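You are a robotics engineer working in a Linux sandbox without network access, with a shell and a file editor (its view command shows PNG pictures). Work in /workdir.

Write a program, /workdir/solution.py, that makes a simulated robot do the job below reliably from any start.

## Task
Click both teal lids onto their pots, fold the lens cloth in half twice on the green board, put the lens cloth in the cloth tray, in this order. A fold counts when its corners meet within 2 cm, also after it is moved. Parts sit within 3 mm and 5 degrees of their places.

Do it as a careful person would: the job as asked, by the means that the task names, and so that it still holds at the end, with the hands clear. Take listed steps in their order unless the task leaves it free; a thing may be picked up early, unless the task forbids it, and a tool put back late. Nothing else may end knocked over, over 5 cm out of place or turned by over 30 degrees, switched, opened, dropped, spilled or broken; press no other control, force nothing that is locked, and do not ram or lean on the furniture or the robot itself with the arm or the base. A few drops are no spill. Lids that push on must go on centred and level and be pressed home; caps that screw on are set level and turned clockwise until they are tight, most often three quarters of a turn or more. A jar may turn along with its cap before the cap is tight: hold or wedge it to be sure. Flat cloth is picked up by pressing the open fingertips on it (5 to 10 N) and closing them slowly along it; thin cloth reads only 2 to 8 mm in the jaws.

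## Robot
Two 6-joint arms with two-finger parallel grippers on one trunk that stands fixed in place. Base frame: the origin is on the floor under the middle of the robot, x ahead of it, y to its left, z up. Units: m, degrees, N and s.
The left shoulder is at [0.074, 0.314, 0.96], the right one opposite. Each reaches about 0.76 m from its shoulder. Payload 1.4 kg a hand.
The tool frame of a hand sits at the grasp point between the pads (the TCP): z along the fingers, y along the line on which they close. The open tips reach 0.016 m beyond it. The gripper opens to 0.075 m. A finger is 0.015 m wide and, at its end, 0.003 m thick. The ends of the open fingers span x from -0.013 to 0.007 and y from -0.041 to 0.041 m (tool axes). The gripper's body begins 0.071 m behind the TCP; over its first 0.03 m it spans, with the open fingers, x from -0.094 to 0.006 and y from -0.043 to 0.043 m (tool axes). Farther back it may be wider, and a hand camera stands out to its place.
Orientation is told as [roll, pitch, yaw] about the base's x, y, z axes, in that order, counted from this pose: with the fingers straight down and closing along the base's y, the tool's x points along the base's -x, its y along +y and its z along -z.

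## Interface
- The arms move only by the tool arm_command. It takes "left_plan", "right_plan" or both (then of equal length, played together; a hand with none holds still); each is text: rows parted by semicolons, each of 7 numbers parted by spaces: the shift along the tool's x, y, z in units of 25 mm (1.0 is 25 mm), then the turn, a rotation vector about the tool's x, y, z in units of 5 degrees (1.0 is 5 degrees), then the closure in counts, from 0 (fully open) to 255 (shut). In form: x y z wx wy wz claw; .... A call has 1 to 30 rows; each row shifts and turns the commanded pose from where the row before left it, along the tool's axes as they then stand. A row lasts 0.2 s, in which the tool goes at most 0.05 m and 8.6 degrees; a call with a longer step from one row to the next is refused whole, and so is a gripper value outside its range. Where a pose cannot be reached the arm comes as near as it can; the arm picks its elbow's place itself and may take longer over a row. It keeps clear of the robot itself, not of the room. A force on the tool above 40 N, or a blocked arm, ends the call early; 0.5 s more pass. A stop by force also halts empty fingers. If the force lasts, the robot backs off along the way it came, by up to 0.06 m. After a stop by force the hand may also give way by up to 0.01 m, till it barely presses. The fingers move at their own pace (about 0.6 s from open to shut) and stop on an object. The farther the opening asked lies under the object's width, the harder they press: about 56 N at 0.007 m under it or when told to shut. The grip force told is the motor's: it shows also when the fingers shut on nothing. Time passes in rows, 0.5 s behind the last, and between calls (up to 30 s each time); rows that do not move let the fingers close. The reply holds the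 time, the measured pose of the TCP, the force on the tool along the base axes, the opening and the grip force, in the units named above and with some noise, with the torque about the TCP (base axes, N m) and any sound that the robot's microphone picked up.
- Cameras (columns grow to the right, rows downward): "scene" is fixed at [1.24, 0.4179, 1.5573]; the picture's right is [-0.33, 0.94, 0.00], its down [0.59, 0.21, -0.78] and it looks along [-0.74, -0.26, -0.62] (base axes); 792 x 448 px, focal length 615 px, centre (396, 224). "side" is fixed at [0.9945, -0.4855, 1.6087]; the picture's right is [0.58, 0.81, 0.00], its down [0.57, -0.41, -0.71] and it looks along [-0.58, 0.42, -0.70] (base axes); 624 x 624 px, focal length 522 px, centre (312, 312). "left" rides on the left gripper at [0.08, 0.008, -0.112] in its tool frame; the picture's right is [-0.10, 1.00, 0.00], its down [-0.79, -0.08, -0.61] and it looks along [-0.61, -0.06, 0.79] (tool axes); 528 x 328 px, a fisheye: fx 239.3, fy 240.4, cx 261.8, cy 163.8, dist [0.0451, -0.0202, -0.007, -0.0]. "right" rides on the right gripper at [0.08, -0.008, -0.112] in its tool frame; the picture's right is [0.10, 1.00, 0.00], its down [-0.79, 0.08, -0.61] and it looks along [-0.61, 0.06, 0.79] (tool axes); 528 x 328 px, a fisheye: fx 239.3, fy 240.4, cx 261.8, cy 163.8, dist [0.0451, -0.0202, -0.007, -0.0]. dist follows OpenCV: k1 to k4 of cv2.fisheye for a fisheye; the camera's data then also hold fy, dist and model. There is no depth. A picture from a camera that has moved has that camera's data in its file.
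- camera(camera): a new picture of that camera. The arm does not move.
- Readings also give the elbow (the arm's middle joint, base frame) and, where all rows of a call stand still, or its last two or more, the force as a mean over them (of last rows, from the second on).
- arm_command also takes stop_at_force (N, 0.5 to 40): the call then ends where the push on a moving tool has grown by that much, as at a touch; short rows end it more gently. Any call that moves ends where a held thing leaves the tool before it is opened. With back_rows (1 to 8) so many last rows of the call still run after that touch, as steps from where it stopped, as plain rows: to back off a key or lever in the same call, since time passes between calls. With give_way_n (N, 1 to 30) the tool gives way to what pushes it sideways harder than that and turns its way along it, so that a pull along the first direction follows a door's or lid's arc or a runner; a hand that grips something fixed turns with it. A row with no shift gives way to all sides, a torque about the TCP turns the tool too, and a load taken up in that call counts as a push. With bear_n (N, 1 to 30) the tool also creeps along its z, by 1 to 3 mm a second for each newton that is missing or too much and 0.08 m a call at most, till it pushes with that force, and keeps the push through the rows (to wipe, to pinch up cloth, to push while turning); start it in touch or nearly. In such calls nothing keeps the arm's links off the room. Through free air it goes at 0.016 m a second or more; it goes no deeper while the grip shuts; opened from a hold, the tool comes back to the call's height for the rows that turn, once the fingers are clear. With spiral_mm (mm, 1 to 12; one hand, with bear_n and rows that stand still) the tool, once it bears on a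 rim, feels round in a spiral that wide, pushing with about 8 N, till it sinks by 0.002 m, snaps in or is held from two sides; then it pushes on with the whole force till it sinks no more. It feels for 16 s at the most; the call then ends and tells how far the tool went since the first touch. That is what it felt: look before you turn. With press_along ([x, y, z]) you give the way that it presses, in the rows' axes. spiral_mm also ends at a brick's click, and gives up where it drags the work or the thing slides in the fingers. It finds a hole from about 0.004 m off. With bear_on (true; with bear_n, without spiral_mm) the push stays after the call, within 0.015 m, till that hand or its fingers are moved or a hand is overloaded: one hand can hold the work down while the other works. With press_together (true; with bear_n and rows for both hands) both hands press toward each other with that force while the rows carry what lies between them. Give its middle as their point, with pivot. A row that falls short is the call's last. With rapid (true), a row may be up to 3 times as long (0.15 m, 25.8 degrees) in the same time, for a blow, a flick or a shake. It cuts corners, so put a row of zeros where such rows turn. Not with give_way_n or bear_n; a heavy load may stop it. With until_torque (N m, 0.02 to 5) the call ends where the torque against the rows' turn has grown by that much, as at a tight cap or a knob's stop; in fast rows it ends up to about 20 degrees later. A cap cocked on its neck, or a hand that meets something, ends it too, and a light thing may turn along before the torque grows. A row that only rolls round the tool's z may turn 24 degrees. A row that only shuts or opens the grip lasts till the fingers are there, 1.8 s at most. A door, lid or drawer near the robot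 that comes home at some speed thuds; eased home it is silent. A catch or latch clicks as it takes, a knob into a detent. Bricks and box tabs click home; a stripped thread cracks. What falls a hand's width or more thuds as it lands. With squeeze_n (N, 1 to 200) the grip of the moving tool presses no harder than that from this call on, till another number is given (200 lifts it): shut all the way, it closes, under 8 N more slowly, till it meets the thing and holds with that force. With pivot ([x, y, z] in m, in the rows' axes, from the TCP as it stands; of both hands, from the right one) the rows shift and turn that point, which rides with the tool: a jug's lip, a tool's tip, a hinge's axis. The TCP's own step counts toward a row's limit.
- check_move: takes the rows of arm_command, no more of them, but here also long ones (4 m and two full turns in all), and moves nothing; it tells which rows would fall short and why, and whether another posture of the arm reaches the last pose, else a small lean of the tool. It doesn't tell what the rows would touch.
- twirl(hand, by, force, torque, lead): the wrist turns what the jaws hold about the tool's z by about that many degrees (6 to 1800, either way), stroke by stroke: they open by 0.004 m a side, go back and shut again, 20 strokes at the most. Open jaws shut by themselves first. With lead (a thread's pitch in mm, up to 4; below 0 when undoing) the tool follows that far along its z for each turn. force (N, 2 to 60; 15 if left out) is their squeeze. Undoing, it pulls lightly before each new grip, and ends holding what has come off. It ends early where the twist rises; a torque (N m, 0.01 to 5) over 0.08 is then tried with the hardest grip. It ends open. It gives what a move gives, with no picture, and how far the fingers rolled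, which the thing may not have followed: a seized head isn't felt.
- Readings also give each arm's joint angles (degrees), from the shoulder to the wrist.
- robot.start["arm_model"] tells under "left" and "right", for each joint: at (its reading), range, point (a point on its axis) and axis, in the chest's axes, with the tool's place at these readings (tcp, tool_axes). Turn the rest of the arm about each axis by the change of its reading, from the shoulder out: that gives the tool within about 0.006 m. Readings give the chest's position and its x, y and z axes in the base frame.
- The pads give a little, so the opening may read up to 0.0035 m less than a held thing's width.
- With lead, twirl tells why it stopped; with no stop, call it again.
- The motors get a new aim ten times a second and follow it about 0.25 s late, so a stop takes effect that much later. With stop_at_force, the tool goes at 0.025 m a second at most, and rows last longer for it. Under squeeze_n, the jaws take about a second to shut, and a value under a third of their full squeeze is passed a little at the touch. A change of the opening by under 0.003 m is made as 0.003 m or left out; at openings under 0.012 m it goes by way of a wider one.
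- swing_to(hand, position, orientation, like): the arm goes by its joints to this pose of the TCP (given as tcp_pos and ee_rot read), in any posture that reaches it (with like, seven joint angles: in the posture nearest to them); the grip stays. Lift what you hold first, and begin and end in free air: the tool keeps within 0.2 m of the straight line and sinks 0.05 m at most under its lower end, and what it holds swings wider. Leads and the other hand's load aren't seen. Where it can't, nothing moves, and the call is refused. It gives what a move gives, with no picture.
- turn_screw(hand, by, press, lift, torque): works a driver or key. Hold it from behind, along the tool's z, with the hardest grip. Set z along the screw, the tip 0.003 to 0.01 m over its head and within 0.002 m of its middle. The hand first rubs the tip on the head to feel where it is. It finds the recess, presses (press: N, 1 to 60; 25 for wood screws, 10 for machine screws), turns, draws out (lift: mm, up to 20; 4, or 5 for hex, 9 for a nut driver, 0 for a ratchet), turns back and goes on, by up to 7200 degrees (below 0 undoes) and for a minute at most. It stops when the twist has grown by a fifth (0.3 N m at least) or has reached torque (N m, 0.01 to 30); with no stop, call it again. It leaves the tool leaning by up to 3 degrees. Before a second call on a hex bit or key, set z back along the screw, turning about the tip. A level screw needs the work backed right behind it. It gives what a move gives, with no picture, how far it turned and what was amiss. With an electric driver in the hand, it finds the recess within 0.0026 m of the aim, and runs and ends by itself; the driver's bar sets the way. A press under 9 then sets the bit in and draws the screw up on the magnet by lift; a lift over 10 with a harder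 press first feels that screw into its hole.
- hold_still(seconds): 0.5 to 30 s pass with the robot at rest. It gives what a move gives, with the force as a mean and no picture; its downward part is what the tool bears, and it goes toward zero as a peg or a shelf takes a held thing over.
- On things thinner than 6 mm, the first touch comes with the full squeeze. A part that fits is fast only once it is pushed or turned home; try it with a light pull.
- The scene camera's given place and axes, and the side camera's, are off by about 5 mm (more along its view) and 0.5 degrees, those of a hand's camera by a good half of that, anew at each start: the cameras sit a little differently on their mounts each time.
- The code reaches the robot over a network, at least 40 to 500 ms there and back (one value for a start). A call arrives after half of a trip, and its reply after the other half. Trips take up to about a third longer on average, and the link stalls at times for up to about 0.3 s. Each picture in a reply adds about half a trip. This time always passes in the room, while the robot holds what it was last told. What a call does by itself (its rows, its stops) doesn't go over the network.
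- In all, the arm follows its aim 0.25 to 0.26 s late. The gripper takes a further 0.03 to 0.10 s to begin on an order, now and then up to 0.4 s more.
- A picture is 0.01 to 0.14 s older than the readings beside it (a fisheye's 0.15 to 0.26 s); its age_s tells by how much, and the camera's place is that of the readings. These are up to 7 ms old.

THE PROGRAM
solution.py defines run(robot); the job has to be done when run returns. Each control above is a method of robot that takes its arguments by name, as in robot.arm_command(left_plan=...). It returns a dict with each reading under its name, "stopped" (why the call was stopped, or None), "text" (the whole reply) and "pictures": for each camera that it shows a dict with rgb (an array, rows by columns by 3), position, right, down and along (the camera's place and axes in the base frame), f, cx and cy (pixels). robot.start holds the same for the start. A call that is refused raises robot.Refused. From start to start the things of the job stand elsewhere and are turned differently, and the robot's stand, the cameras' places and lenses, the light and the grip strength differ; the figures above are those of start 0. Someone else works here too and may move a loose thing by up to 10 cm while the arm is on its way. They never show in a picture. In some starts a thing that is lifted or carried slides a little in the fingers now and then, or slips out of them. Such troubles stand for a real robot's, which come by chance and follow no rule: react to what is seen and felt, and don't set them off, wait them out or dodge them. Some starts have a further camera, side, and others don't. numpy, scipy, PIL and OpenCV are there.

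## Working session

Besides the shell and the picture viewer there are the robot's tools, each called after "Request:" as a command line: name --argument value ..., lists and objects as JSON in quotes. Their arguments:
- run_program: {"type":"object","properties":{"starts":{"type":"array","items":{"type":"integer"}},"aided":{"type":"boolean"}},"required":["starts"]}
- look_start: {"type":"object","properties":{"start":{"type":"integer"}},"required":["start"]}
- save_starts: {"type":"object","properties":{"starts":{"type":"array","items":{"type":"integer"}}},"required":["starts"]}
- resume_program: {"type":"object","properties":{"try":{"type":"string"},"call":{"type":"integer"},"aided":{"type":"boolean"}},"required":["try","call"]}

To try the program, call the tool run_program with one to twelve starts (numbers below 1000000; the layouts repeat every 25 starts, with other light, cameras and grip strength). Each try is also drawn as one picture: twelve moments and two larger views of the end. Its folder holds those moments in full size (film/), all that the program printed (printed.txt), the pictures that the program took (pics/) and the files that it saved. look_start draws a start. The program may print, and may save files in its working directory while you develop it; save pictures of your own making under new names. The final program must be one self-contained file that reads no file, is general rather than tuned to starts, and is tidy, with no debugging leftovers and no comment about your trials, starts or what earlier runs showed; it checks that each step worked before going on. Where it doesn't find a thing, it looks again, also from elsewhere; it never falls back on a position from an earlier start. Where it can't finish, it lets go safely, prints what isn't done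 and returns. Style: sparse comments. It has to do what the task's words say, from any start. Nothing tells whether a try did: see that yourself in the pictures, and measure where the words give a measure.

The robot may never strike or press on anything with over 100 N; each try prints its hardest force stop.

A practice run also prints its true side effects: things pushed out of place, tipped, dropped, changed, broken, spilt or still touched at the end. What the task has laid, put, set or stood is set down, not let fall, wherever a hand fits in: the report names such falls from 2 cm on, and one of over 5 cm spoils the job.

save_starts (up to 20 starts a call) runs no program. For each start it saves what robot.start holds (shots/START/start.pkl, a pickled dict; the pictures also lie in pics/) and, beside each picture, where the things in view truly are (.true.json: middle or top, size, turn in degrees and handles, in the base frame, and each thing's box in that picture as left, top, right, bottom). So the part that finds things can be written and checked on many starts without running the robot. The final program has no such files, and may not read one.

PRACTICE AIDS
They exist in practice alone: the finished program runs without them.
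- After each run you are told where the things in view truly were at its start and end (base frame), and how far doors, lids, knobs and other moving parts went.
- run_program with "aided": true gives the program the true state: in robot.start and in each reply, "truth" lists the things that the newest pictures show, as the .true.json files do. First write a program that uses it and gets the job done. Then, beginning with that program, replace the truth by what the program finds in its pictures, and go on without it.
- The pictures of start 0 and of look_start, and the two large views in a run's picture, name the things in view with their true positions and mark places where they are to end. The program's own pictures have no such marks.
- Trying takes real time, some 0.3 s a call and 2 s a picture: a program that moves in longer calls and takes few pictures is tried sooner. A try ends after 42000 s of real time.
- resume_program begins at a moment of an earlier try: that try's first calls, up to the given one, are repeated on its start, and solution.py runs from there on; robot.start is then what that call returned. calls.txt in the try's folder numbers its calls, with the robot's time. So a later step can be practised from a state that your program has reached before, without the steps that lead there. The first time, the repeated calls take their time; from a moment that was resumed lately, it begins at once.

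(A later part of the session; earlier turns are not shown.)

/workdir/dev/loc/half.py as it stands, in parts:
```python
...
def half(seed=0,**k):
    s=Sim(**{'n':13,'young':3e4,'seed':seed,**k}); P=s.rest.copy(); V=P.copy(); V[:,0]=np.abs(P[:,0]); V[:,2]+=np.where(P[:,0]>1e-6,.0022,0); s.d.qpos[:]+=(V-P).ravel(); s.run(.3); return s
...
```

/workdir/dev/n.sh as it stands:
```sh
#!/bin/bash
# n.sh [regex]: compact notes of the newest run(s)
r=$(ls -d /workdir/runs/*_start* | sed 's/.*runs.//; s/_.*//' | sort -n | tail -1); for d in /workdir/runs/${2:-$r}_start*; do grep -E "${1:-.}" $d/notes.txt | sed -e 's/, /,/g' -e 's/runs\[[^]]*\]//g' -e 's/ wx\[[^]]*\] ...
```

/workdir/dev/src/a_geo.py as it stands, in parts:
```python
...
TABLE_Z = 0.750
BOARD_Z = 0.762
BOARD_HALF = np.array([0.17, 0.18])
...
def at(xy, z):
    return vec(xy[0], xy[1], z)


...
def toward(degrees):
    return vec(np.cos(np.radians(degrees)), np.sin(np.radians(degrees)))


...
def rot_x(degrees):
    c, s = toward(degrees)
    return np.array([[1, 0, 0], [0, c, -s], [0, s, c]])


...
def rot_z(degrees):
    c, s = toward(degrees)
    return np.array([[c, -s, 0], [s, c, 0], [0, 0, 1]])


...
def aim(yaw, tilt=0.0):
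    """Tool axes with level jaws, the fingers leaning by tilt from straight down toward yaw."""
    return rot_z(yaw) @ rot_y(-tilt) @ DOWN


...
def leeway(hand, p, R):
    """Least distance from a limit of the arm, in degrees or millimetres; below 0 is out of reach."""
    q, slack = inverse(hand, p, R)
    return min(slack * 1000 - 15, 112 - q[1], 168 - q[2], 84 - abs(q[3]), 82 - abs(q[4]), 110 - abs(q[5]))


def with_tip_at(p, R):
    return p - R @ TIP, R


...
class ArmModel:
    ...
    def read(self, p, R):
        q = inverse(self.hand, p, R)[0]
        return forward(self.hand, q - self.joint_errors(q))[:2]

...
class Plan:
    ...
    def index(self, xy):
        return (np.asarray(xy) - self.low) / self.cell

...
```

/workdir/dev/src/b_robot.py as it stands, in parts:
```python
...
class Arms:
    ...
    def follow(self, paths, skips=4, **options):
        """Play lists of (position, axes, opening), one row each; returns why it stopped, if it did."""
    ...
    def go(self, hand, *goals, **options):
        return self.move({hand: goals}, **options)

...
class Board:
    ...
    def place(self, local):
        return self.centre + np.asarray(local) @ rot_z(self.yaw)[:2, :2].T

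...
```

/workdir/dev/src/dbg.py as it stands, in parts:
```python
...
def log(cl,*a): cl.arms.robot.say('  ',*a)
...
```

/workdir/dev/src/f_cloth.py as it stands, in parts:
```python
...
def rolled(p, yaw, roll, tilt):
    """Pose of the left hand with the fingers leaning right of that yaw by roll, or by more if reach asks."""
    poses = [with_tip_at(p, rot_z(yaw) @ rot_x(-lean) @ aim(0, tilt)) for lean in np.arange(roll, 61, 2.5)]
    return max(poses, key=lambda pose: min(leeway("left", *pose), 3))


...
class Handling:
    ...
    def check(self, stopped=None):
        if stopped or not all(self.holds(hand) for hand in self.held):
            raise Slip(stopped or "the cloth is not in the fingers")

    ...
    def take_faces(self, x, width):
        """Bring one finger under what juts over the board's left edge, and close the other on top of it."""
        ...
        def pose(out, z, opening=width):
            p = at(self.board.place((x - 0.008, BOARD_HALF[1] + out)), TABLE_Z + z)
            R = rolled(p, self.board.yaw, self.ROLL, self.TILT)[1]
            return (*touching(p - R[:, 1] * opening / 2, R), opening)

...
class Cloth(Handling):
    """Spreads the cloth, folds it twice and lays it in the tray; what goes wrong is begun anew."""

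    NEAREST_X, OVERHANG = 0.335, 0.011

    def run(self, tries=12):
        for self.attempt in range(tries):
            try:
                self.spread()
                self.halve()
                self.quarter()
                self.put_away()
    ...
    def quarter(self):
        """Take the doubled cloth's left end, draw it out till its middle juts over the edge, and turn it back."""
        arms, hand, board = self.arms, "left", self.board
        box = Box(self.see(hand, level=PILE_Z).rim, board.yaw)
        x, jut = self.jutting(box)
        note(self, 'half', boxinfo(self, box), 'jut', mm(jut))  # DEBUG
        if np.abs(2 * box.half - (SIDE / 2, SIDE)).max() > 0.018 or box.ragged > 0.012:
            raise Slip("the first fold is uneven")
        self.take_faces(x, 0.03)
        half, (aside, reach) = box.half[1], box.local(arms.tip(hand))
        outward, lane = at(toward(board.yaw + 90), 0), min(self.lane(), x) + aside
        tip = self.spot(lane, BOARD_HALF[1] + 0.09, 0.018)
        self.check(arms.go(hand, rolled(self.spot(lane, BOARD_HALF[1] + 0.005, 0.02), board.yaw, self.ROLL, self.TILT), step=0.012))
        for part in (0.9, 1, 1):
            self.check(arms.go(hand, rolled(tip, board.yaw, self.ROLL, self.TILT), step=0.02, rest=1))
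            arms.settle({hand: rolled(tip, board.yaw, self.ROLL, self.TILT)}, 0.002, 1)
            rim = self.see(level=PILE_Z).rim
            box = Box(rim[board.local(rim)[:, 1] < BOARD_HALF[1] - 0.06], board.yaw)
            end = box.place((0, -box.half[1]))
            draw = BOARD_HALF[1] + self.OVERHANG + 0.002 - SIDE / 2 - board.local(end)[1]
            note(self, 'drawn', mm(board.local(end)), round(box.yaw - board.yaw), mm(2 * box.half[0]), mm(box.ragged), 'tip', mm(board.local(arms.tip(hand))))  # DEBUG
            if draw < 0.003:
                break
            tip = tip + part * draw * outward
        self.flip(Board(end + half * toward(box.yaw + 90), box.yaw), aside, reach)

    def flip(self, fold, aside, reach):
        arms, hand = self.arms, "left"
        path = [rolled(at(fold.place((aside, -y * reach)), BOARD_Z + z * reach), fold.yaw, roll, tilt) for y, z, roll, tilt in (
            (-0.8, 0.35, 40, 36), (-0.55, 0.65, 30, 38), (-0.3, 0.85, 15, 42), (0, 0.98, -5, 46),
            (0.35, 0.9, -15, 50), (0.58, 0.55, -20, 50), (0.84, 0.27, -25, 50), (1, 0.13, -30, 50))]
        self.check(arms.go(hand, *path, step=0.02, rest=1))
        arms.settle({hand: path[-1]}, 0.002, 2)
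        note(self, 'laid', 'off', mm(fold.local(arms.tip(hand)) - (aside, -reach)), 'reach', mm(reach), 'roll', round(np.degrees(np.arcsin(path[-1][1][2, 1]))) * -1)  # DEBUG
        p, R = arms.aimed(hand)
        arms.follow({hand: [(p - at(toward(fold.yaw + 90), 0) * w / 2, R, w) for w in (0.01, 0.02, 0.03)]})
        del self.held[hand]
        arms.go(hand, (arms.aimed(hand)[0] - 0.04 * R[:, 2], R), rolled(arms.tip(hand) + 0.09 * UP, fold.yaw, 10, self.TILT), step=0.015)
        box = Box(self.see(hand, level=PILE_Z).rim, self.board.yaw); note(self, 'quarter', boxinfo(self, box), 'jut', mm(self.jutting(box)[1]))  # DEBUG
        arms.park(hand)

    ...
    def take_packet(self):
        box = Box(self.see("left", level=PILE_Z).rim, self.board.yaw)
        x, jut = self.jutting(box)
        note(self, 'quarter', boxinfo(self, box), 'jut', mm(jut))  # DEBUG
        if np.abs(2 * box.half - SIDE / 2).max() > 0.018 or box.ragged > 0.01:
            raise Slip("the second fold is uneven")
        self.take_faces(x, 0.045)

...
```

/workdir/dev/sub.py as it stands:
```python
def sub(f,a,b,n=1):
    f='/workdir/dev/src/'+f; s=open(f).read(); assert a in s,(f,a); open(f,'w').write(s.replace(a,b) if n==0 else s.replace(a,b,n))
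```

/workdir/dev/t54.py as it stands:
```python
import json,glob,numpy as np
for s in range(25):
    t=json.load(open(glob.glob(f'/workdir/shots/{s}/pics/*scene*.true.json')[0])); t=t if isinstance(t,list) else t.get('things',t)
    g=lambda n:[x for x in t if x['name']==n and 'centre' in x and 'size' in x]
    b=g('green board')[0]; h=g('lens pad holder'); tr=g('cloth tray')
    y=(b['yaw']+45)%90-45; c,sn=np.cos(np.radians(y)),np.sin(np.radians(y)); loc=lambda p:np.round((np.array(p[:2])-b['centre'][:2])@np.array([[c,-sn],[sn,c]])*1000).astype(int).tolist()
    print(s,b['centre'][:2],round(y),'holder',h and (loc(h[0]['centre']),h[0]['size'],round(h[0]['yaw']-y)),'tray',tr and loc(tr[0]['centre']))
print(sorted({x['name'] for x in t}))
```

View /workdir/dev/s1.png

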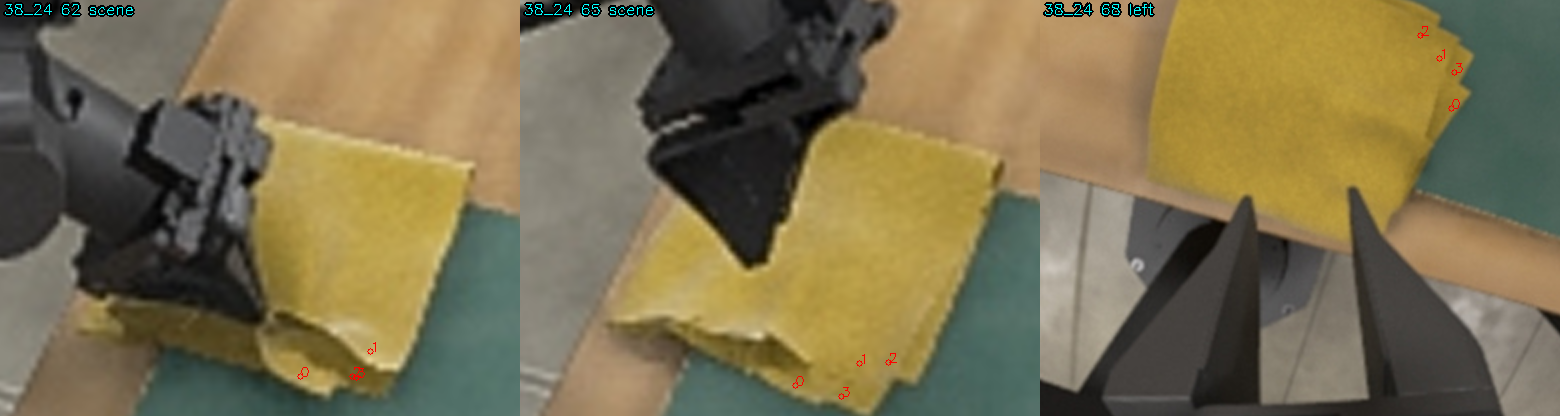

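```bash
cd /workdir/dev; cat > t58.py <<'E'
exec(open('v.py').read().split("if __name__")[0])
import subprocess,re
rows=[]
for l in subprocess.run(['python3','t54.py'],capture_output=True,text=True).stdout.splitlines()[:25]:
    m=re.match(r'(\d+) (\[.*?\]) (-?\d+) holder \((\[.*?\]), \[.*?\], (-?\d+)\) tray (\[.*?\])',l); s,c,y,h,hy,t=map(eval,m.groups())
    B=Board(c,y); h=np.array(h)/1000; lane=min(h[0]-np.abs(toward(hy))@(0.07,0.03)-.0795-.008,-.075); rows.append((s,B,lane,h,hy,np.array(t)/1000))
if __name__=='__main__':
  for s,B,lane,*_ in rows:
    out=[]
    for tilt in (20,35,50):
        p=at(B.place((lane+.035,.05)),BOARD_Z+.02)
        out.append(next((r for r in range(-60,60,5) if leeway('left',*with_tip_at(p,rot_z(B.yaw)@rot_x(-r)@aim(0,tilt)))>2),None))
    print(s,'lane',round(lane*1000),'x',round(B.place((lane,.05))[0]*1000),out,end=' | ')
E
python3 t58.py
```

```text
0 lane -75 x 421 [-30, -50, -60] | 1 lane -119 x 402 [-20, -40, -60] | 2 lane -125 x 415 [-45, -60, -60] | 3 lane -97 x 365 [-20, -35, -50] | 4 lane -75 x 388 [-5, -20, -30] | 5 lane -79 x 371 [-15, -25, -40] | 6 lane -88 x 412 [0, -15, -30] | 7 lane -113 x 455 [15, -5, -25] | 8 lane -97 x 419 [-10, -25, -45] | 9 lane -101 x 424 [0, -15, -30] | 10 lane -100 x 403 [-45, -60, -60] | 11 lane -110 x 397 [5, -10, -25] | 12 lane -135 x 383 [-25, -45, -60] | 13 lane -136 x 386 [0, -15, -30] | 14 lane -75 x 391 [-15, -25, -40] | 15 lane -88 x 473 [15, -5, -20] | 16 lane -110 x 359 [-10, -25, -35] | 17 lane -148 x 425 [15, 0, -15] | 18 lane -107 x 396 [-30, -50, -60] | 19 lane -105 x 360 [-10, -25, -40] | 20 lane -115 x 409 [-20, -40, -60] | 21 lane -97 x 452 [20, 5, -10] | 22 lane -75 x 418 [5, -10, -25] | 23 lane -75 x 371 [-5, -15, -30] | 24 lane -117 x 409 [10, 0, -15] | 
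```

```bash
cd /workdir/dev; python3 - <<'E'
from sub import sub
F='f_cloth.py'
sub(F,"NEAREST_X, OVERHANG = 0.335, 0.011","NEAREST_X, OVERHANG, INSET = 0.335, 0.011, 0.045")
sub(F,"        self.take_faces(x, 0.03)\n","        self.take_faces(x + box.half[0] - self.INSET, 0.03)\n")
sub(F,"p = at(self.board.place((x - 0.008, BOARD_HALF[1] + out)), TABLE_Z + z)","p = at(self.board.place((x, BOARD_HALF[1] + out)), TABLE_Z + z)")
sub(F,"self.take_faces(x, 0.045)","self.take_faces(x - 0.008, 0.045)")
E
cat >> src/g_u.py <<'E'
def variant(options):
    """Cycles through options from run to run."""
    f='/workdir/dev/variant.txt'; k=int(open(f).read()) if _os.path.exists(f) else 0; open(f,'w').write(str(k+1)); print('variant',options[k%len(options)]); return options[k%len(options)]
E
rm -f variant.txt; sed -n 162,166p /workdir/runs/138_start24/calls.txt; ./x 'reheld(cl); cl.INSET=variant([.045,.03,.06]); log(cl,cl.INSET); cl.quarter()' g_u.py
```

```text
162 256.3 s arm_command
163 258.2 s arm_command
164 262.0 s arm_command
165 262.1 s camera
166 267.7 s arm_command
built
```

Request:
resume_program --try "138_start24" --call 164 --aided true

```text
start 24: the program ran to its end; ended at 320 s after 41 calls; force stops 0; side effects: none; picture: runs/139_start24/film.png
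truly, at the start (base frame, m): lens pad holder middle [0.57, 0.094, 0.774], turned 37.0 degrees; teal lid middle [0.449, 0.153, 0.756], turned -80.0 degrees; teal lid middle [0.442, 0.064, 0.756], turned -69.0 degrees; lens cloth middle [0.465, -0.514, 0.769], its own corners [[0.581, -0.49, 0.755], [0.527, -0.573, 0.752], [0.473, -0.557, 0.779], [0.388, -0.417, 0.751]], 30% lying open; green board top [0.526, -0.183, 0.762], turned -90.0 degrees; cloth tray top [0.461, 0.348, 0.754], turned -83.0 degrees; cloth tray middle [0.461, 0.348, 0.76], turned -83.0 degrees; green board middle [0.526, -0.183, 0.756], turned -90.0 degrees; memory chip middle [0.654, 0.494, 0.757], turned -90.0 degrees; microchip middle [0.654, 0.546, 0.757], turned -90.0 degrees
truly, at the end (base frame, m): lens pad holder middle [0.568, 0.095, 0.774], turned 37.0 degrees; teal lid middle [0.536, 0.07, 0.797], turned -85.0 degrees; teal lid middle [0.6, 0.119, 0.797], turned -54.0 degrees; lens cloth middle [0.412, -0.074, 0.765], its own corners [[0.473, -0.149, 0.781], [0.453, -0.139, 0.783], [0.494, -0.138, 0.763], [0.497, -0.141, 0.764]], 27% lying open; green board top [0.526, -0.183, 0.762], turned -90.0 degrees; cloth tray top [0.461, 0.348, 0.754], turned -83.0 degrees; cloth tray middle [0.461, 0.348, 0.76], turned -83.0 degrees; green board middle [0.526, -0.183, 0.756], turned -90.0 degrees; antistatic bag middle [0.38, -0.76, 0.761], turned -100.0 degrees
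variant 0.045
```

Request:
resume_program --try "138_start24" --call 164 --aided true

```text
start 24: the program ran to its end; ended at 323 s after 40 calls; force stops 0; side effects: none; picture: runs/140_start24/film.png
truly, at the start (base frame, m): lens pad holder middle [0.57, 0.094, 0.774], turned 37.0 degrees; teal lid middle [0.449, 0.153, 0.756], turned -80.0 degrees; teal lid middle [0.442, 0.064, 0.756], turned -69.0 degrees; lens cloth middle [0.465, -0.514, 0.769], its own corners [[0.581, -0.49, 0.755], [0.527, -0.573, 0.752], [0.473, -0.557, 0.779], [0.388, -0.417, 0.751]], 30% lying open; green board top [0.526, -0.183, 0.762], turned -90.0 degrees; cloth tray top [0.461, 0.348, 0.754], turned -83.0 degrees; cloth tray middle [0.461, 0.348, 0.76], turned -83.0 degrees; green board middle [0.526, -0.183, 0.756], turned -90.0 degrees; memory chip middle [0.654, 0.494, 0.757], turned -90.0 degrees; microchip middle [0.654, 0.546, 0.757], turned -90.0 degrees
truly, at the end (base frame, m): lens pad holder middle [0.568, 0.095, 0.774], turned 37.0 degrees; teal lid middle [0.536, 0.07, 0.797], turned -85.0 degrees; teal lid middle [0.6, 0.119, 0.797], turned -54.0 degrees; lens cloth middle [0.434, -0.075, 0.767], its own corners [[0.511, -0.151, 0.775], [0.493, -0.143, 0.778], [0.512, -0.135, 0.763], [0.517, -0.136, 0.764]], 25% lying open; green board top [0.526, -0.183, 0.762], turned -90.0 degrees; cloth tray top [0.461, 0.348, 0.754], turned -83.0 degrees; cloth tray middle [0.461, 0.348, 0.76], turned -83.0 degrees; green board middle [0.526, -0.183, 0.756], turned -90.0 degrees; antistatic bag middle [0.38, -0.76, 0.761], turned -100.0 degrees
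variant 0.03
```

```bash
cd /workdir/dev; ./n.sh . 139; ./n.sh . 140; W=.3 PX=300 python3 v.py crop 4 390 139_24:29-45 140_24:29-45
```

```text
[1] 0.045
[5] half box[157,321] at[-104,32] yaw-1 rag4 jut 13 pairs [5,-2,-1] [-2,-1,0] span 316 open 0.51 top 9
[19] faces z 5 [0,0,1] w 0.002
[25] drawn [-104,-42] 5 155 3 tip [-97,270] [[-72,278],[-70,280],[-29,-28],[-27,-25]] open 0.5 top 26 l:w0.002
[28] drawn [-106,29] 7 158 3 tip [-97,338] [[-71,347],[-70,349],[-32,40],[-30,44]] open 0.5 top 27 l:w0.002
[30] drawn [-106,33] 7 158 3 tip [-97,343] [[-72,351],[-70,353],[-32,44],[-30,48]] open 0.5 top 27 l:w0.002
[34] laid off [2,-1] reach 143 roll -2 GAP 44 rel[[1,7],[-12,20],[4,-12],[7,-14]] open 0.26 top 29 l:w0.0019
[40] quarter box[161,159] at[-116,112] yaw3 rag4 jut 11 GAP 48 rel[[-6,-7],[-26,3],[15,4],[18,1]] open 0.27 top 21
[1] 0.03
[5] half box[157,321] at[-104,32] yaw-1 rag4 jut 13 pairs [5,-2,-1] [-2,-1,0] span 316 open 0.51 top 9
[19] faces z 4 [0,-1,0] w 0.0022
[25] drawn [-87,-38] 10 157 3 tip [-81,270] [[-71,278],[-66,275],[-15,-22],[-10,-13]] open 0.5 top 25 l:w0.002
[27] drawn [-85,28] 10 159 2 tip [-79,336] [[-69,343],[-65,340],[-14,42],[-10,51]] open 0.5 top 26 l:w0.002
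[29] drawn [-85,33] 10 158 2 tip [-79,341] [[-69,348],[-64,345],[-14,48],[-11,57]] open 0.5 top 28 l:w0.002
[33] laid off [5,-3] reach 141 roll 5 GAP 41 rel[[-2,9],[3,10],[-5,-10],[3,-10]] open 0.26 top 36 l:w0.002
[39] quarter box[161,155] at[-97,111] yaw8 rag3 jut 8 GAP 29 rel[[3,-10],[-15,-2],[4,6],[9,5]] open 0.25 top 29
```

View /workdir/dev/s1.png

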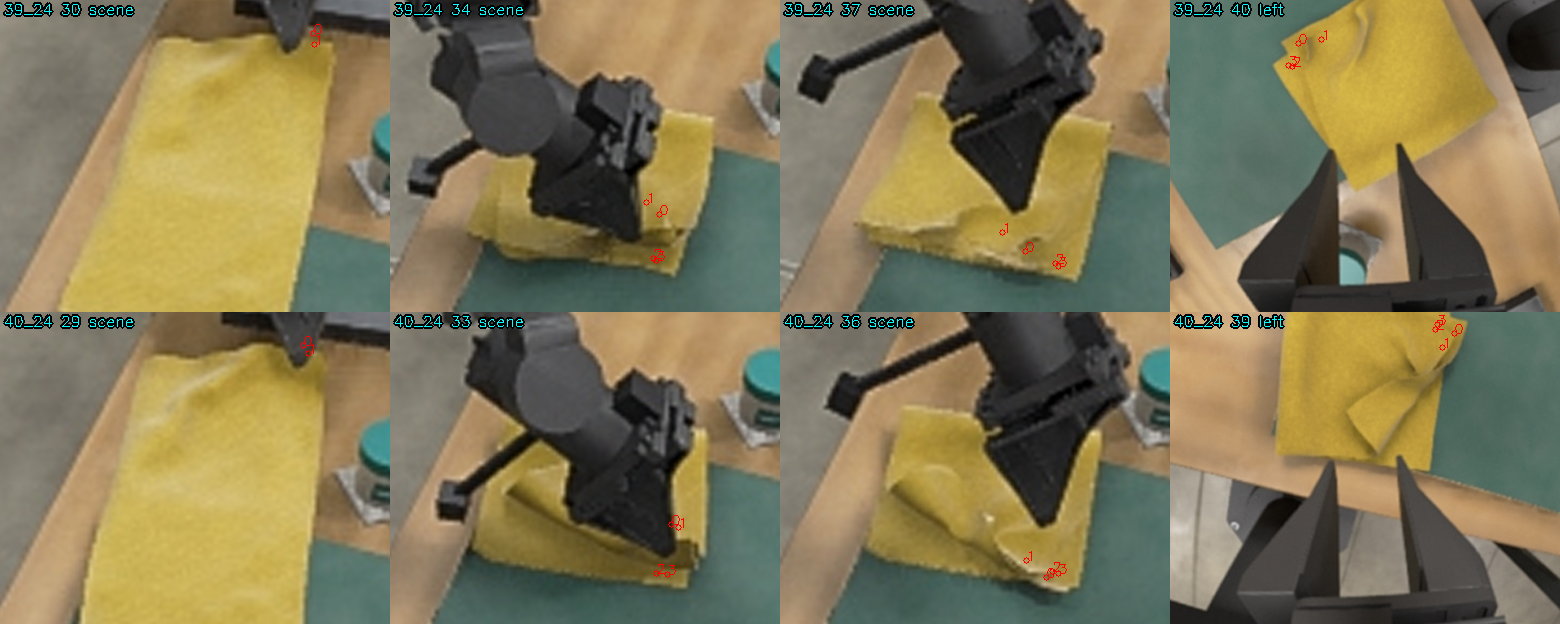

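```bash
cd /workdir/dev; python3 - <<'E'
from sub import sub
F='f_cloth.py'
s=open('src/f_cloth.py').read()
a=s.index("        path = [rolled(at(fold.place((aside, -y"); b=s.index("        self.check(arms.go(hand, *path")
s=s[:a]+'''        path = [rolled(at(fold.place((aside, -y * reach)), BOARD_Z + z * reach), fold.yaw, roll, self.TILT) for y, z, roll in (
            (-0.85, 0.4, 40), (-0.6, 0.72, 30), (-0.3, 0.92, 15), (0, 0.98, 0),
            (0.35, 0.9, -10), (0.6, 0.62, -15), (0.84, 0.34, -20), (1, 0.16, -25))]
'''+s[b:]
s=s.replace("arms.follow({hand: [(p - at(toward(fold.yaw + 90), 0) * w / 2, R, w) for w in (0.01, 0.02, 0.03)]})","arms.follow({hand: [(p - at(toward(fold.yaw + 90), -abs(R[2, 1])) * w / 2, R, w) for w in (0.01, 0.02, 0.03)]})")
open('src/f_cloth.py','w').write(s)
E
rm -f variant.txt; ./x 'reheld(cl); cl.INSET=variant([.062,.079]); log(cl,cl.INSET); cl.quarter()' g_u.py
```

```text
built
```

Request:
resume_program --try "138_start24" --call 164 --aided true

```text
start 24: the program ran to its end; ended at 320 s after 42 calls; force stops 0; side effects: none; picture: runs/141_start24/film.png
truly, at the start (base frame, m): lens pad holder middle [0.57, 0.094, 0.774], turned 37.0 degrees; teal lid middle [0.449, 0.153, 0.756], turned -80.0 degrees; teal lid middle [0.442, 0.064, 0.756], turned -69.0 degrees; lens cloth middle [0.465, -0.514, 0.769], its own corners [[0.581, -0.49, 0.755], [0.527, -0.573, 0.752], [0.473, -0.557, 0.779], [0.388, -0.417, 0.751]], 30% lying open; green board top [0.526, -0.183, 0.762], turned -90.0 degrees; cloth tray top [0.461, 0.348, 0.754], turned -83.0 degrees; cloth tray middle [0.461, 0.348, 0.76], turned -83.0 degrees; green board middle [0.526, -0.183, 0.756], turned -90.0 degrees; memory chip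 middle [0.654, 0.494, 0.757], turned -90.0 degrees; microchip middle [0.654, 0.546, 0.757], turned -90.0 degrees
truly, at the end (base frame, m): lens pad holder middle [0.568, 0.095, 0.774], turned 37.0 degrees; teal lid middle [0.536, 0.07, 0.797], turned -85.0 degrees; teal lid middle [0.6, 0.119, 0.797], turned -54.0 degrees; lens cloth middle [0.403, -0.077, 0.764], its own corners [[0.478, -0.159, 0.769], [0.469, -0.15, 0.777], [0.478, -0.143, 0.763], [0.48, -0.145, 0.764]], 26% lying open; green board top [0.526, -0.183, 0.762], turned -90.0 degrees; cloth tray top [0.461, 0.348, 0.754], turned -83.0 degrees; cloth tray middle [0.461, 0.348, 0.76], turned -83.0 degrees; green board middle [0.526, -0.183, 0.756], turned -90.0 degrees; antistatic bag middle [0.38, -0.76, 0.761], turned -100.0 degrees
variant 0.062
```

Request:
resume_program --try "138_start24" --call 164 --aided true

```text
start 24: the program ran to its end; ended at 323 s after 40 calls; force stops 0; side effects: none; picture: runs/142_start24/film.png
truly, at the start (base frame, m): lens pad holder middle [0.57, 0.094, 0.774], turned 37.0 degrees; teal lid middle [0.449, 0.153, 0.756], turned -80.0 degrees; teal lid middle [0.442, 0.064, 0.756], turned -69.0 degrees; lens cloth middle [0.465, -0.514, 0.769], its own corners [[0.581, -0.49, 0.755], [0.527, -0.573, 0.752], [0.473, -0.557, 0.779], [0.388, -0.417, 0.751]], 30% lying open; green board top [0.526, -0.183, 0.762], turned -90.0 degrees; cloth tray top [0.461, 0.348, 0.754], turned -83.0 degrees; cloth tray middle [0.461, 0.348, 0.76], turned -83.0 degrees; green board middle [0.526, -0.183, 0.756], turned -90.0 degrees; memory chip middle [0.654, 0.494, 0.757], turned -90.0 degrees; microchip middle [0.654, 0.546, 0.757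], turned -90.0 degrees
truly, at the end (base frame, m): lens pad holder middle [0.568, 0.095, 0.774], turned 37.0 degrees; teal lid middle [0.536, 0.07, 0.797], turned -85.0 degrees; teal lid middle [0.6, 0.119, 0.797], turned -54.0 degrees; lens cloth middle [0.392, -0.072, 0.762], its own corners [[0.465, -0.151, 0.768], [0.463, -0.143, 0.775], [0.464, -0.143, 0.763], [0.465, -0.143, 0.764]], 27% lying open; green board top [0.526, -0.183, 0.762], turned -90.0 degrees; cloth tray top [0.461, 0.348, 0.754], turned -83.0 degrees; cloth tray middle [0.461, 0.348, 0.76], turned -83.0 degrees; green board middle [0.526, -0.183, 0.756], turned -90.0 degrees; antistatic bag middle [0.38, -0.76, 0.761], turned -100.0 degrees
variant 0.079
```

```bash
cd /workdir/dev; for r in 141 142; do ./n.sh . $r | tail -3; done; W=.3 PX=300 python3 v.py crop 6 260 141_24:31-45 142_24:31-45
```

```text
[31] drawn [-118,33] 4 151 2 tip [-113,342] [[-74,354],[-75,354],[-48,40],[-46,44]] open 0.49 top 26 l:w0.0019
[35] laid off [4,-1] reach 143 roll 2 GAP 35 rel[[2,5],[4,10],[-4,-7],[-2,-9]] open 0.25 top 30 l:w0.0019
[41] quarter box[151,166] at[-124,108] yaw0 rag3 jut 11 GAP 18 rel[[2,-10],[-7,-1],[2,6],[4,4]] open 0.26 top 17
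[29] drawn [-133,34] 3 152 3 tip [-130,344] [[-75,357],[-85,353],[-62,39],[-59,43]] open 0.5 top 24 l:w0.0019
[33] laid off [2,0] reach 142 roll -2 GAP 33 rel[[2,6],[3,7],[-4,-6],[-2,-6]] open 0.25 top 31 l:w0.0019
[39] quarter box[153,161] at[-135,115] yaw-1 rag3 jut 16 GAP 12 rel[[1,-6],[-1,2],[0,2],[1,2]] open 0.27 top 14
```

View /workdir/dev/s1.png

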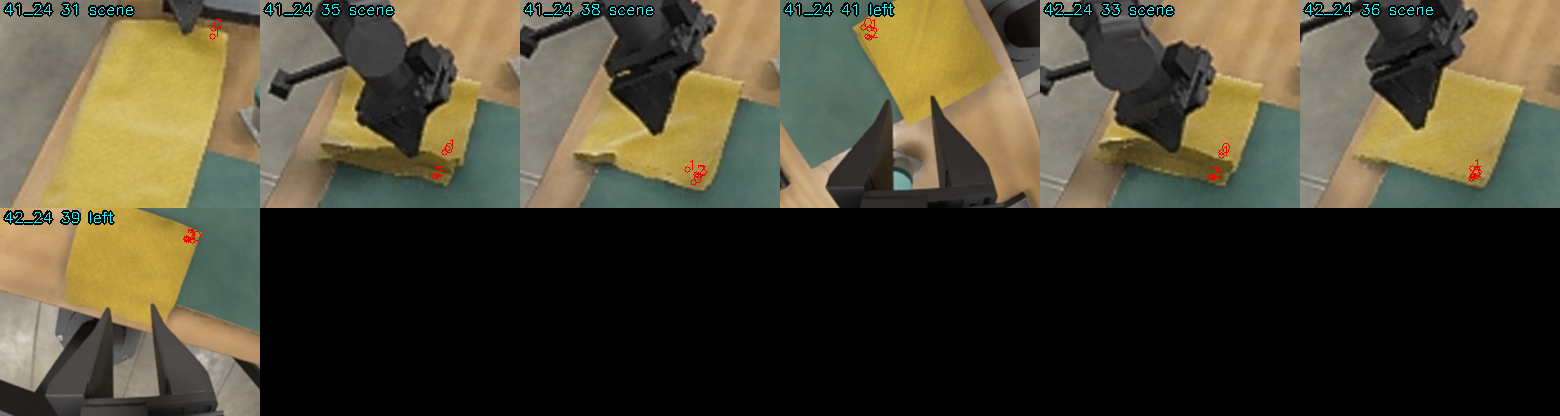

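```bash
cd /workdir/dev; python3 - <<'E'
from sub import sub
sub('f_cloth.py',"0.335, 0.011, 0.045","0.335, 0.011, 0.076")
sub('f_cloth.py',"(1, 0.16, -25))]","(0.99, 0.16, -25))]")
E
grep -h -E "STOP|SLIP" /workdir/runs/131_start{0,1,12,16}/notes.txt | cut -c1-170; python3 - <<'E'
import json
for s,n in ((0,107),(12,82),(16,173)):
    L={d['n']:d for d in map(json.loads,open(f'/workdir/runs/131_start{s}/log.jsonl'))}
    for k in range(n-4,n):
        d=L[k]
        if d.get('stopped') or any('reach' in x for x in d): print(s,k,d['args'],d['stopped'],[v for x,v in d.items() if 'reach' in x],d['right_tcp_pos'],d['right_ee_rot'],d['left_tcp_pos'],d['right_width'])
E
grep -H -E "flat|triangle" /workdir/runs/130_start{23,2,7,10}/notes.txt /workdir/runs/131_start{15,16}/notes.txt | sed 's/.*runs\///; s/.notes.txt//; s/, /,/g; s/\[\[.*//' | cut -c1-150
```

```text
[106] t167 STOP stopped in row 7 (right hand): the held thing left the tool; the commanded pose is now the [0.0022, 0.0]
[107] t167 SLIP stopped in row 7 (right hand): the held thing left the tool; the commanded pose is now the measured one [[-31, 43], [-148, 162], [0, 15], [-159, -195]] op
[155] t295 SLIP no corner came out [[-175, -186], [-79, -329], [-110, -126], [-31, -96]] open 0.29 top 37 r:w0.0018
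[185] t370 STOP out of reach in row 12 (row 12: the arm would meet the other arm; short by 0.017 m and 0.0 [0.0063, 0.0017]
[190] t380 STOP out of reach in row 12 (row 12: the arm would meet the other arm; short by 0.017 m and 0.0 [0.0063, 0.0017]
[242] t461 SLIP the second fold is uneven [[7, 25], [8, 29], [16, 44], [1, 34]] open 0.25 top 42
[81] t117 STOP stopped in row 11 (right hand): the held thing left the tool; the commanded pose is now th [0.0]
[82] t117 SLIP stopped in row 11 (right hand): the held thing left the tool; the commanded pose is now the measured one [[45, -197], [92, -312], [-158, -366], [-164, -278
[119] t206 SLIP no corner came out [[-5, -50], [-82, -92], [-134, -233], [-128, -161]] open 0.28 top 36 r:w0.002
[173] t340 SLIP no corner came out [[-90, -46], [0, -22], [-38, -289], [2, -230]] open 0.3 top 44 r:w0.0023
[157] t228 STOP out of reach in row 20 (row 20: the arm would meet the other arm; short by 0.005 m and 1.0 [0.04]
[160] t230 STOP out of reach in row 1 (row 1: the arm would meet the other arm; short by 0.02 m and 5.0 de [0.04]
[168] t239 STOP out of reach in row 1 (row 1: the arm would meet the other arm; short by 0.012 m and 3.0 d [0.04]
[169] t240 STOP out of reach in row 1 (row 1: the arm would meet the other arm; short by 0.022 m and 4.0 d [0.04]
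[170] t240 STOP out of reach in row 1 (row 1: the arm would meet the other arm; short by 0.021 m and 4.0 d [0.04]
[171] t241 STOP out of reach in row 1 (row 1: the arm would meet the other arm; short by 0.023 m and 4.0 d [0.04]
[172] t242 STOP out of reach in row 1 (row 1: the arm would meet the other arm; short by 0.02 m and 4.0 de [0.04]
[173] t242 SLIP out of reach in row 1 (row 1: the arm would meet the other arm; short by 0.02 m and 4.0 degrees) [[-21, 35], [-154, 192], [39, 25], [-176, -194]] open 0.4
[174] t243 STOP out of reach in row 2 (row 2: the arm would meet the other arm; short by 0.028 m and 0.0 d [0.0301]
[175] t244 STOP out of reach in row 1 (row 1: the arm would meet the other arm; short by 0.027 m and 0.0 d [0.0301]
[176] t245 STOP out of reach in row 1 (row 1: the arm would meet the other arm; short by 0.027 m and 0.0 d [0.0301]
[177] t246 STOP out of reach in row 1 (row 1: the arm would meet the other arm; short by 0.029 m and 0.0 d [0.0301]
[178] t247 STOP out of reach in row 1 (row 1: the arm would meet the other arm; short by 0.027 m and 0.0 d [0.0301]
[257] t392 SLIP the cloth did not spread flat [[-169, 154], [-117, 72], [71, -47], [-201, -145]] open 0.51 top 28
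0 106 {'left_plan': 23, 'right_plan': 23} stopped in row 7 (right hand): the held thing left the tool; the commanded pose is now the measured one [] [0.4962, -0.0991, 0.9458] [-9.3, -0.4, 117.0] [0.3455, 0.1332, 0.9426] 0.0
12 81 {'right_plan': 19} stopped in row 11 (right hand): the held thing left the tool; the commanded pose is now the measured one [] [0.3878, -0.2801, 1.0473] [12.9, 4.2, -100.4] [0.2743, 0.4027, 1.0011] 0.0
16 169 {'right_plan': 2} None ['row 1 (row 1: the arm would meet the other arm; short by 0.022 m and 4.0 degrees)'] [0.4805, -0.0931, 0.8135] [0.6, 0.6, 136.6] [0.311, 0.0519, 0.7862] 0.04
16 170 {'right_plan': 2} None ['row 1 (row 1: the arm would meet the other arm; short by 0.021 m and 4.0 degrees)'] [0.4805, -0.0931, 0.8135] [0.6, 0.6, 136.6] [0.3109, 0.0519, 0.7862] 0.04
16 171 {'right_plan': 2} None ['row 1 (row 1: the arm would meet the other arm; short by 0.023 m and 4.0 degrees)'] [0.4805, -0.0931, 0.8135] [0.6, 0.6, 136.6] [0.3109, 0.052, 0.7862] 0.04
16 172 {'right_plan': 2} None ['row 1 (row 1: the arm would meet the other arm; short by 0.02 m and 4.0 degrees)'] [0.4805, -0.093, 0.8135] [0.6, 0.6, 136.6] [0.3109, 0.052, 0.7862] 0.04
130_start23:[63] t116 triangle tip[66,-17] a76 runs[44,310] c2:3 dist291 
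130_start23:[77] t142 flat area 0.92 across 308 tip[117,100] a93 runs[288,240] c0:1 tip[35,-197] a130 runs[26,102] c3:19 
130_start23:[81] t153 flat area 0.91 across 314 tip[121,96] a91 runs[290,234] c0:2 tip[21,-202] a121 runs[54,152] c3:41 
130_start23:[85] t161 flat area 0.92 across 313 tip[120,96] a93 runs[288,234] c0:2 tip[21,-201] a125 runs[54,86] c3:41 
130_start23:[86] t161 SLIP the cloth did not spread flat 
130_start23:[130] t245 triangle tip[41,-2] a87 runs[252,210] c1:2 dist260 
130_start23:[144] t274 flat area 0.95 across 331 tip[113,137] a93 runs[290,324] c1:2 tip[86,-193] a108 runs[28,102] c2:19 
130_start23:[148] t283 flat area 0.97 across 332 tip[113,137] a94 runs[296,324] c1:1 tip[83,-193] a117 runs[26,86] c2:21 
130_start23:[149] t283 SLIP the cloth did not spread flat 
130_start2:[41] t80 triangle tip[45,-47] a91 runs[276,194] c2:2 dist248 
130_start2:[56] t107 flat area 0.63 across 274 tip[36,121] a90 runs[142,144] c0:2 tip[85,-149] a99 runs[176,252] c3:5 
130_start2:[60] t117 flat area 0.55 across 212 tip[32,72] a127 runs[28,62] c0:16 tip[92,-131] a101 runs[116,268] c3:5 
130_start2:[64] t125 flat area 0.56 across 214 tip[33,72] a125 runs[28,88] c0:16 tip[89,-135] a100 runs[130,296] c3:5 
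130_start2:[65] t125 SLIP the cloth did not spread flat 
130_start7:[43] t84 triangle tip[110,-160] a167 runs[52,64] c2:38 dist427 
130_start7:[58] t109 flat area 0.26 across 0 tip[140,-254] a62 runs[64,58] c0:21 tip[140,-254] a62 runs[64,58] c0:21 
130_start7:[62] t119 flat area 0.27 across 52 tip[121,-157] a102 runs[38,22] c0:45 tip[131,-208] a101 runs[32,60] c0:28 
130_start7:[66] t126 flat area 0.28 across 52 tip[121,-157] a103 runs[36,22] c0:45 tip[132,-208] a100 runs[34,62] c0:30 
130_start7:[67] t126 SLIP the cloth did not spread flat 
130_start7:[149] t296 triangle tip[24,-7] a104 runs[26,74] c3:13 dist235 
130_start7:[164] t321 flat area 0.67 across 319 tip[50,103] a89 runs[174,38] c3:7 tip[-26,-206] a114 runs[200,78] c0:25 
130_start7:[168] t331 flat area 0.66 across 308 tip[56,101] a88 runs[206,38] c3:7 tip[-26,-196] a127 runs[160,94] c0:42 
130_start7:[172] t339 flat area 0.71 across 307 tip[56,101] a88 runs[220,36] c3:7 tip[-19,-196] a122 runs[154,84] c0:40 
130_start7:[173] t339 SLIP the cloth did not spread flat 
130_start10:[57] t123 triangle tip[12,-136] a84 runs[68,168] c0:4 dist288 
130_start10:[83] t172 flat area 0.32 across 325 tip[-169,163] a71 runs[50,30] c1:23 tip[24,-98] a91 runs[26,32] c3:11 
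130_start10:[87] t182 flat area 0.35 across 324 tip[-160,147] a50 runs[24,38] c1:7 tip[44,-105] a99 runs[44,62] c3:25 
130_start10:[91] t189 flat area 0.39 across 334 tip[-171,152] a66 runs[54,34] c1:17 tip[43,-105] a108 runs[44,58] c3:26 
130_start10:[92] t189 SLIP the cloth did not spread flat 
131_start15:[114] t181 triangle tip[62,-30] a87 runs[262,258] c2:3 dist280 
131_start15:[128] t205 flat area 0.85 across 336 tip[108,140] a90 runs[256,334] c0:4 tip[45,-189] a58 runs[28,18] c3:25 
131_start15:[132] t215 flat area 0.85 across 326 tip[114,135] a88 runs[248,330] c0:4 tip[56,-185] a115 runs[328,54] c3:11 
131_start15:[136] t222 flat area 0.88 across 321 tip[112,135] a89 runs[286,318] c0:4 tip[58,-181] a111 runs[322,26] c3:7 
131_start15:[137] t222 SLIP the cloth did not spread flat 
131_start16:[156] t223 triangle tip[39,21] a93 runs[278,286] c2:2 dist244 
131_start16:[232] t348 triangle tip[76,-28] a98 runs[166,228] c3:3 dist275 
131_start16:[248] t375 flat area 0.41 across 263 tip[-103,155] a83 runs[78,96] c0:47 tip[55,-55] a58 runs[34,238] c2:4 
131_start16:[252] t385 flat area 0.43 across 279 tip[-116,154] a85 runs[70,86] c0:36 tip[71,-53] a92 runs[48,210] c2:6 
131_start16:[256] t392 flat area 0.52 across 273 tip[-105,157] a85 runs[88,92] c0:64 tip[75,-48] a89 runs[46,204] c2:4 
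131_start16:[257] t392 SLIP the cloth did not spread flat 
```

```bash
cd /workdir/dev; W=.55 python3 v.py top 6 265 130_23:85,148 130_2:64 130_7:66,172 130_10:91 131_15:136 131_16:256 131_4:160 131_3:137 131_1:169 131_21:218
```

```text
(no output)
```

View /workdir/dev/s1.png

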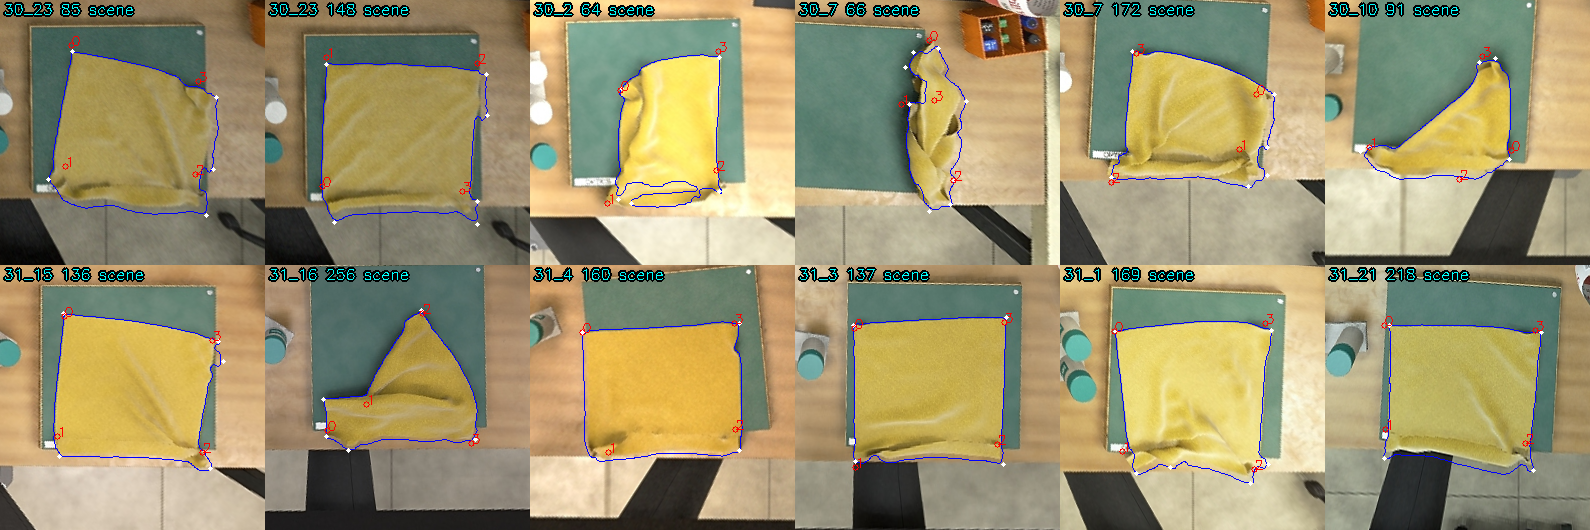

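```bash
cd /workdir/dev; grep -h '"call": "check_move"' /workdir/runs/*/log.jsonl 2>/dev/null | sed 's/"truth".*//' | awk 'length>10' | sort -u -k3,8 | cut -c1-420 | head -5; grep -n "check_move" src/*.py | cut -c1-260 | head -4;  grep -h -E "pinch|hung" /workdir/runs/130_start10/notes.txt /workdir/runs/131_start{0,12}/notes.txt | sed 's/\[\[.*//; s/, /,/g' | head -16
```

```text
{"stopped": null, "every row is in reach": "", "n": 2, "call": "check_move", "args": {"left_plan": 2, "right_plan": 2}, 
{"stopped": null, "left hand would fall short": "row 2 (row 2: the arm would meet the other arm; short by 0.06 m and 0.0 degrees; another posture of the arm reaches the last pose)", "right hand would fall short": "row 2 (row 2: the arm would meet the other arm; short by 0.061 m and 0.0 degrees; another posture of the arm reaches the last pose)", "n": 10, "call": "check_move", "args": {"left_plan": 2, "right_plan": 2}
{"stopped": null, "right hand would fall short": "row 2 (row 2: the arm would meet the other arm; short by 0.01 m and 0.0 degrees; another posture of the arm reaches the last pose)", "n": 46, "call": "check_move", "args": {"left_plan": 2, "right_plan": 2}, 
src/e_q.py:17:    return arms.robot.check_move(**plans)
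src/e_q_old.py:144:    return arms.robot.check_move(**plans)
src/g_s.py:50:            log(cl,roll,d,a.robot.check_move(**pl)['text'][:200])
[16] t20    pinch r yaw 125 tilt 0.0 shift [1,0] off [1,0,5] w 0.0018
[50] t109    pinch l yaw -29 tilt 0.0 shift [4,-3] off [-4,2,12] w 0.0021
[52] t114 hung span 355 338 [-1. -1. -1.] 
[69] t146    pinch r yaw 117 tilt 0.0 shift [-6,4] off [1,1,7] w 0.0
[79] t162    pinch r yaw 117 tilt 0.0 shift [-8,4] off [1,1,6] w 0.0018
[81] t168 hung span 285 274 [-0.  1.  0.] 
[85] t178 hung span 285 276 [-0. -1.  0.] 
[111] t216    pinch r yaw 16 tilt 0.0 shift [9,-5] off [-2,1,6] w 0.0021
[70] t95    pinch r yaw -107 tilt 0.0 shift [0,0] off [1,1,4] w 0.0016
[87] t133    pinch l yaw -67 tilt 15.0 shift [-6,-3] off [-2,-3,4] w 0.0022
[89] t138 hung span 370 362 [ 2. -1.  1.] 
[105] t165    pinch r yaw 131 tilt 0.0 shift [-5,0] off [2,0,5] w 0.0081
[130] t218    pinch r yaw -19 tilt 0.0 shift [1,5] off [0,-3,6] w 0.0018
[80] t114    pinch r yaw -102 tilt 0.0 shift [-2,0] off [1,1,4] w 0.0082
[102] t151    pinch r yaw 36 tilt 0.0 shift [0,0] off [-4,3,6] w 0.002
[140] t236    pinch r yaw 5 tilt 0.0 shift [1,17] off [2,0,6] w 0.0074
```

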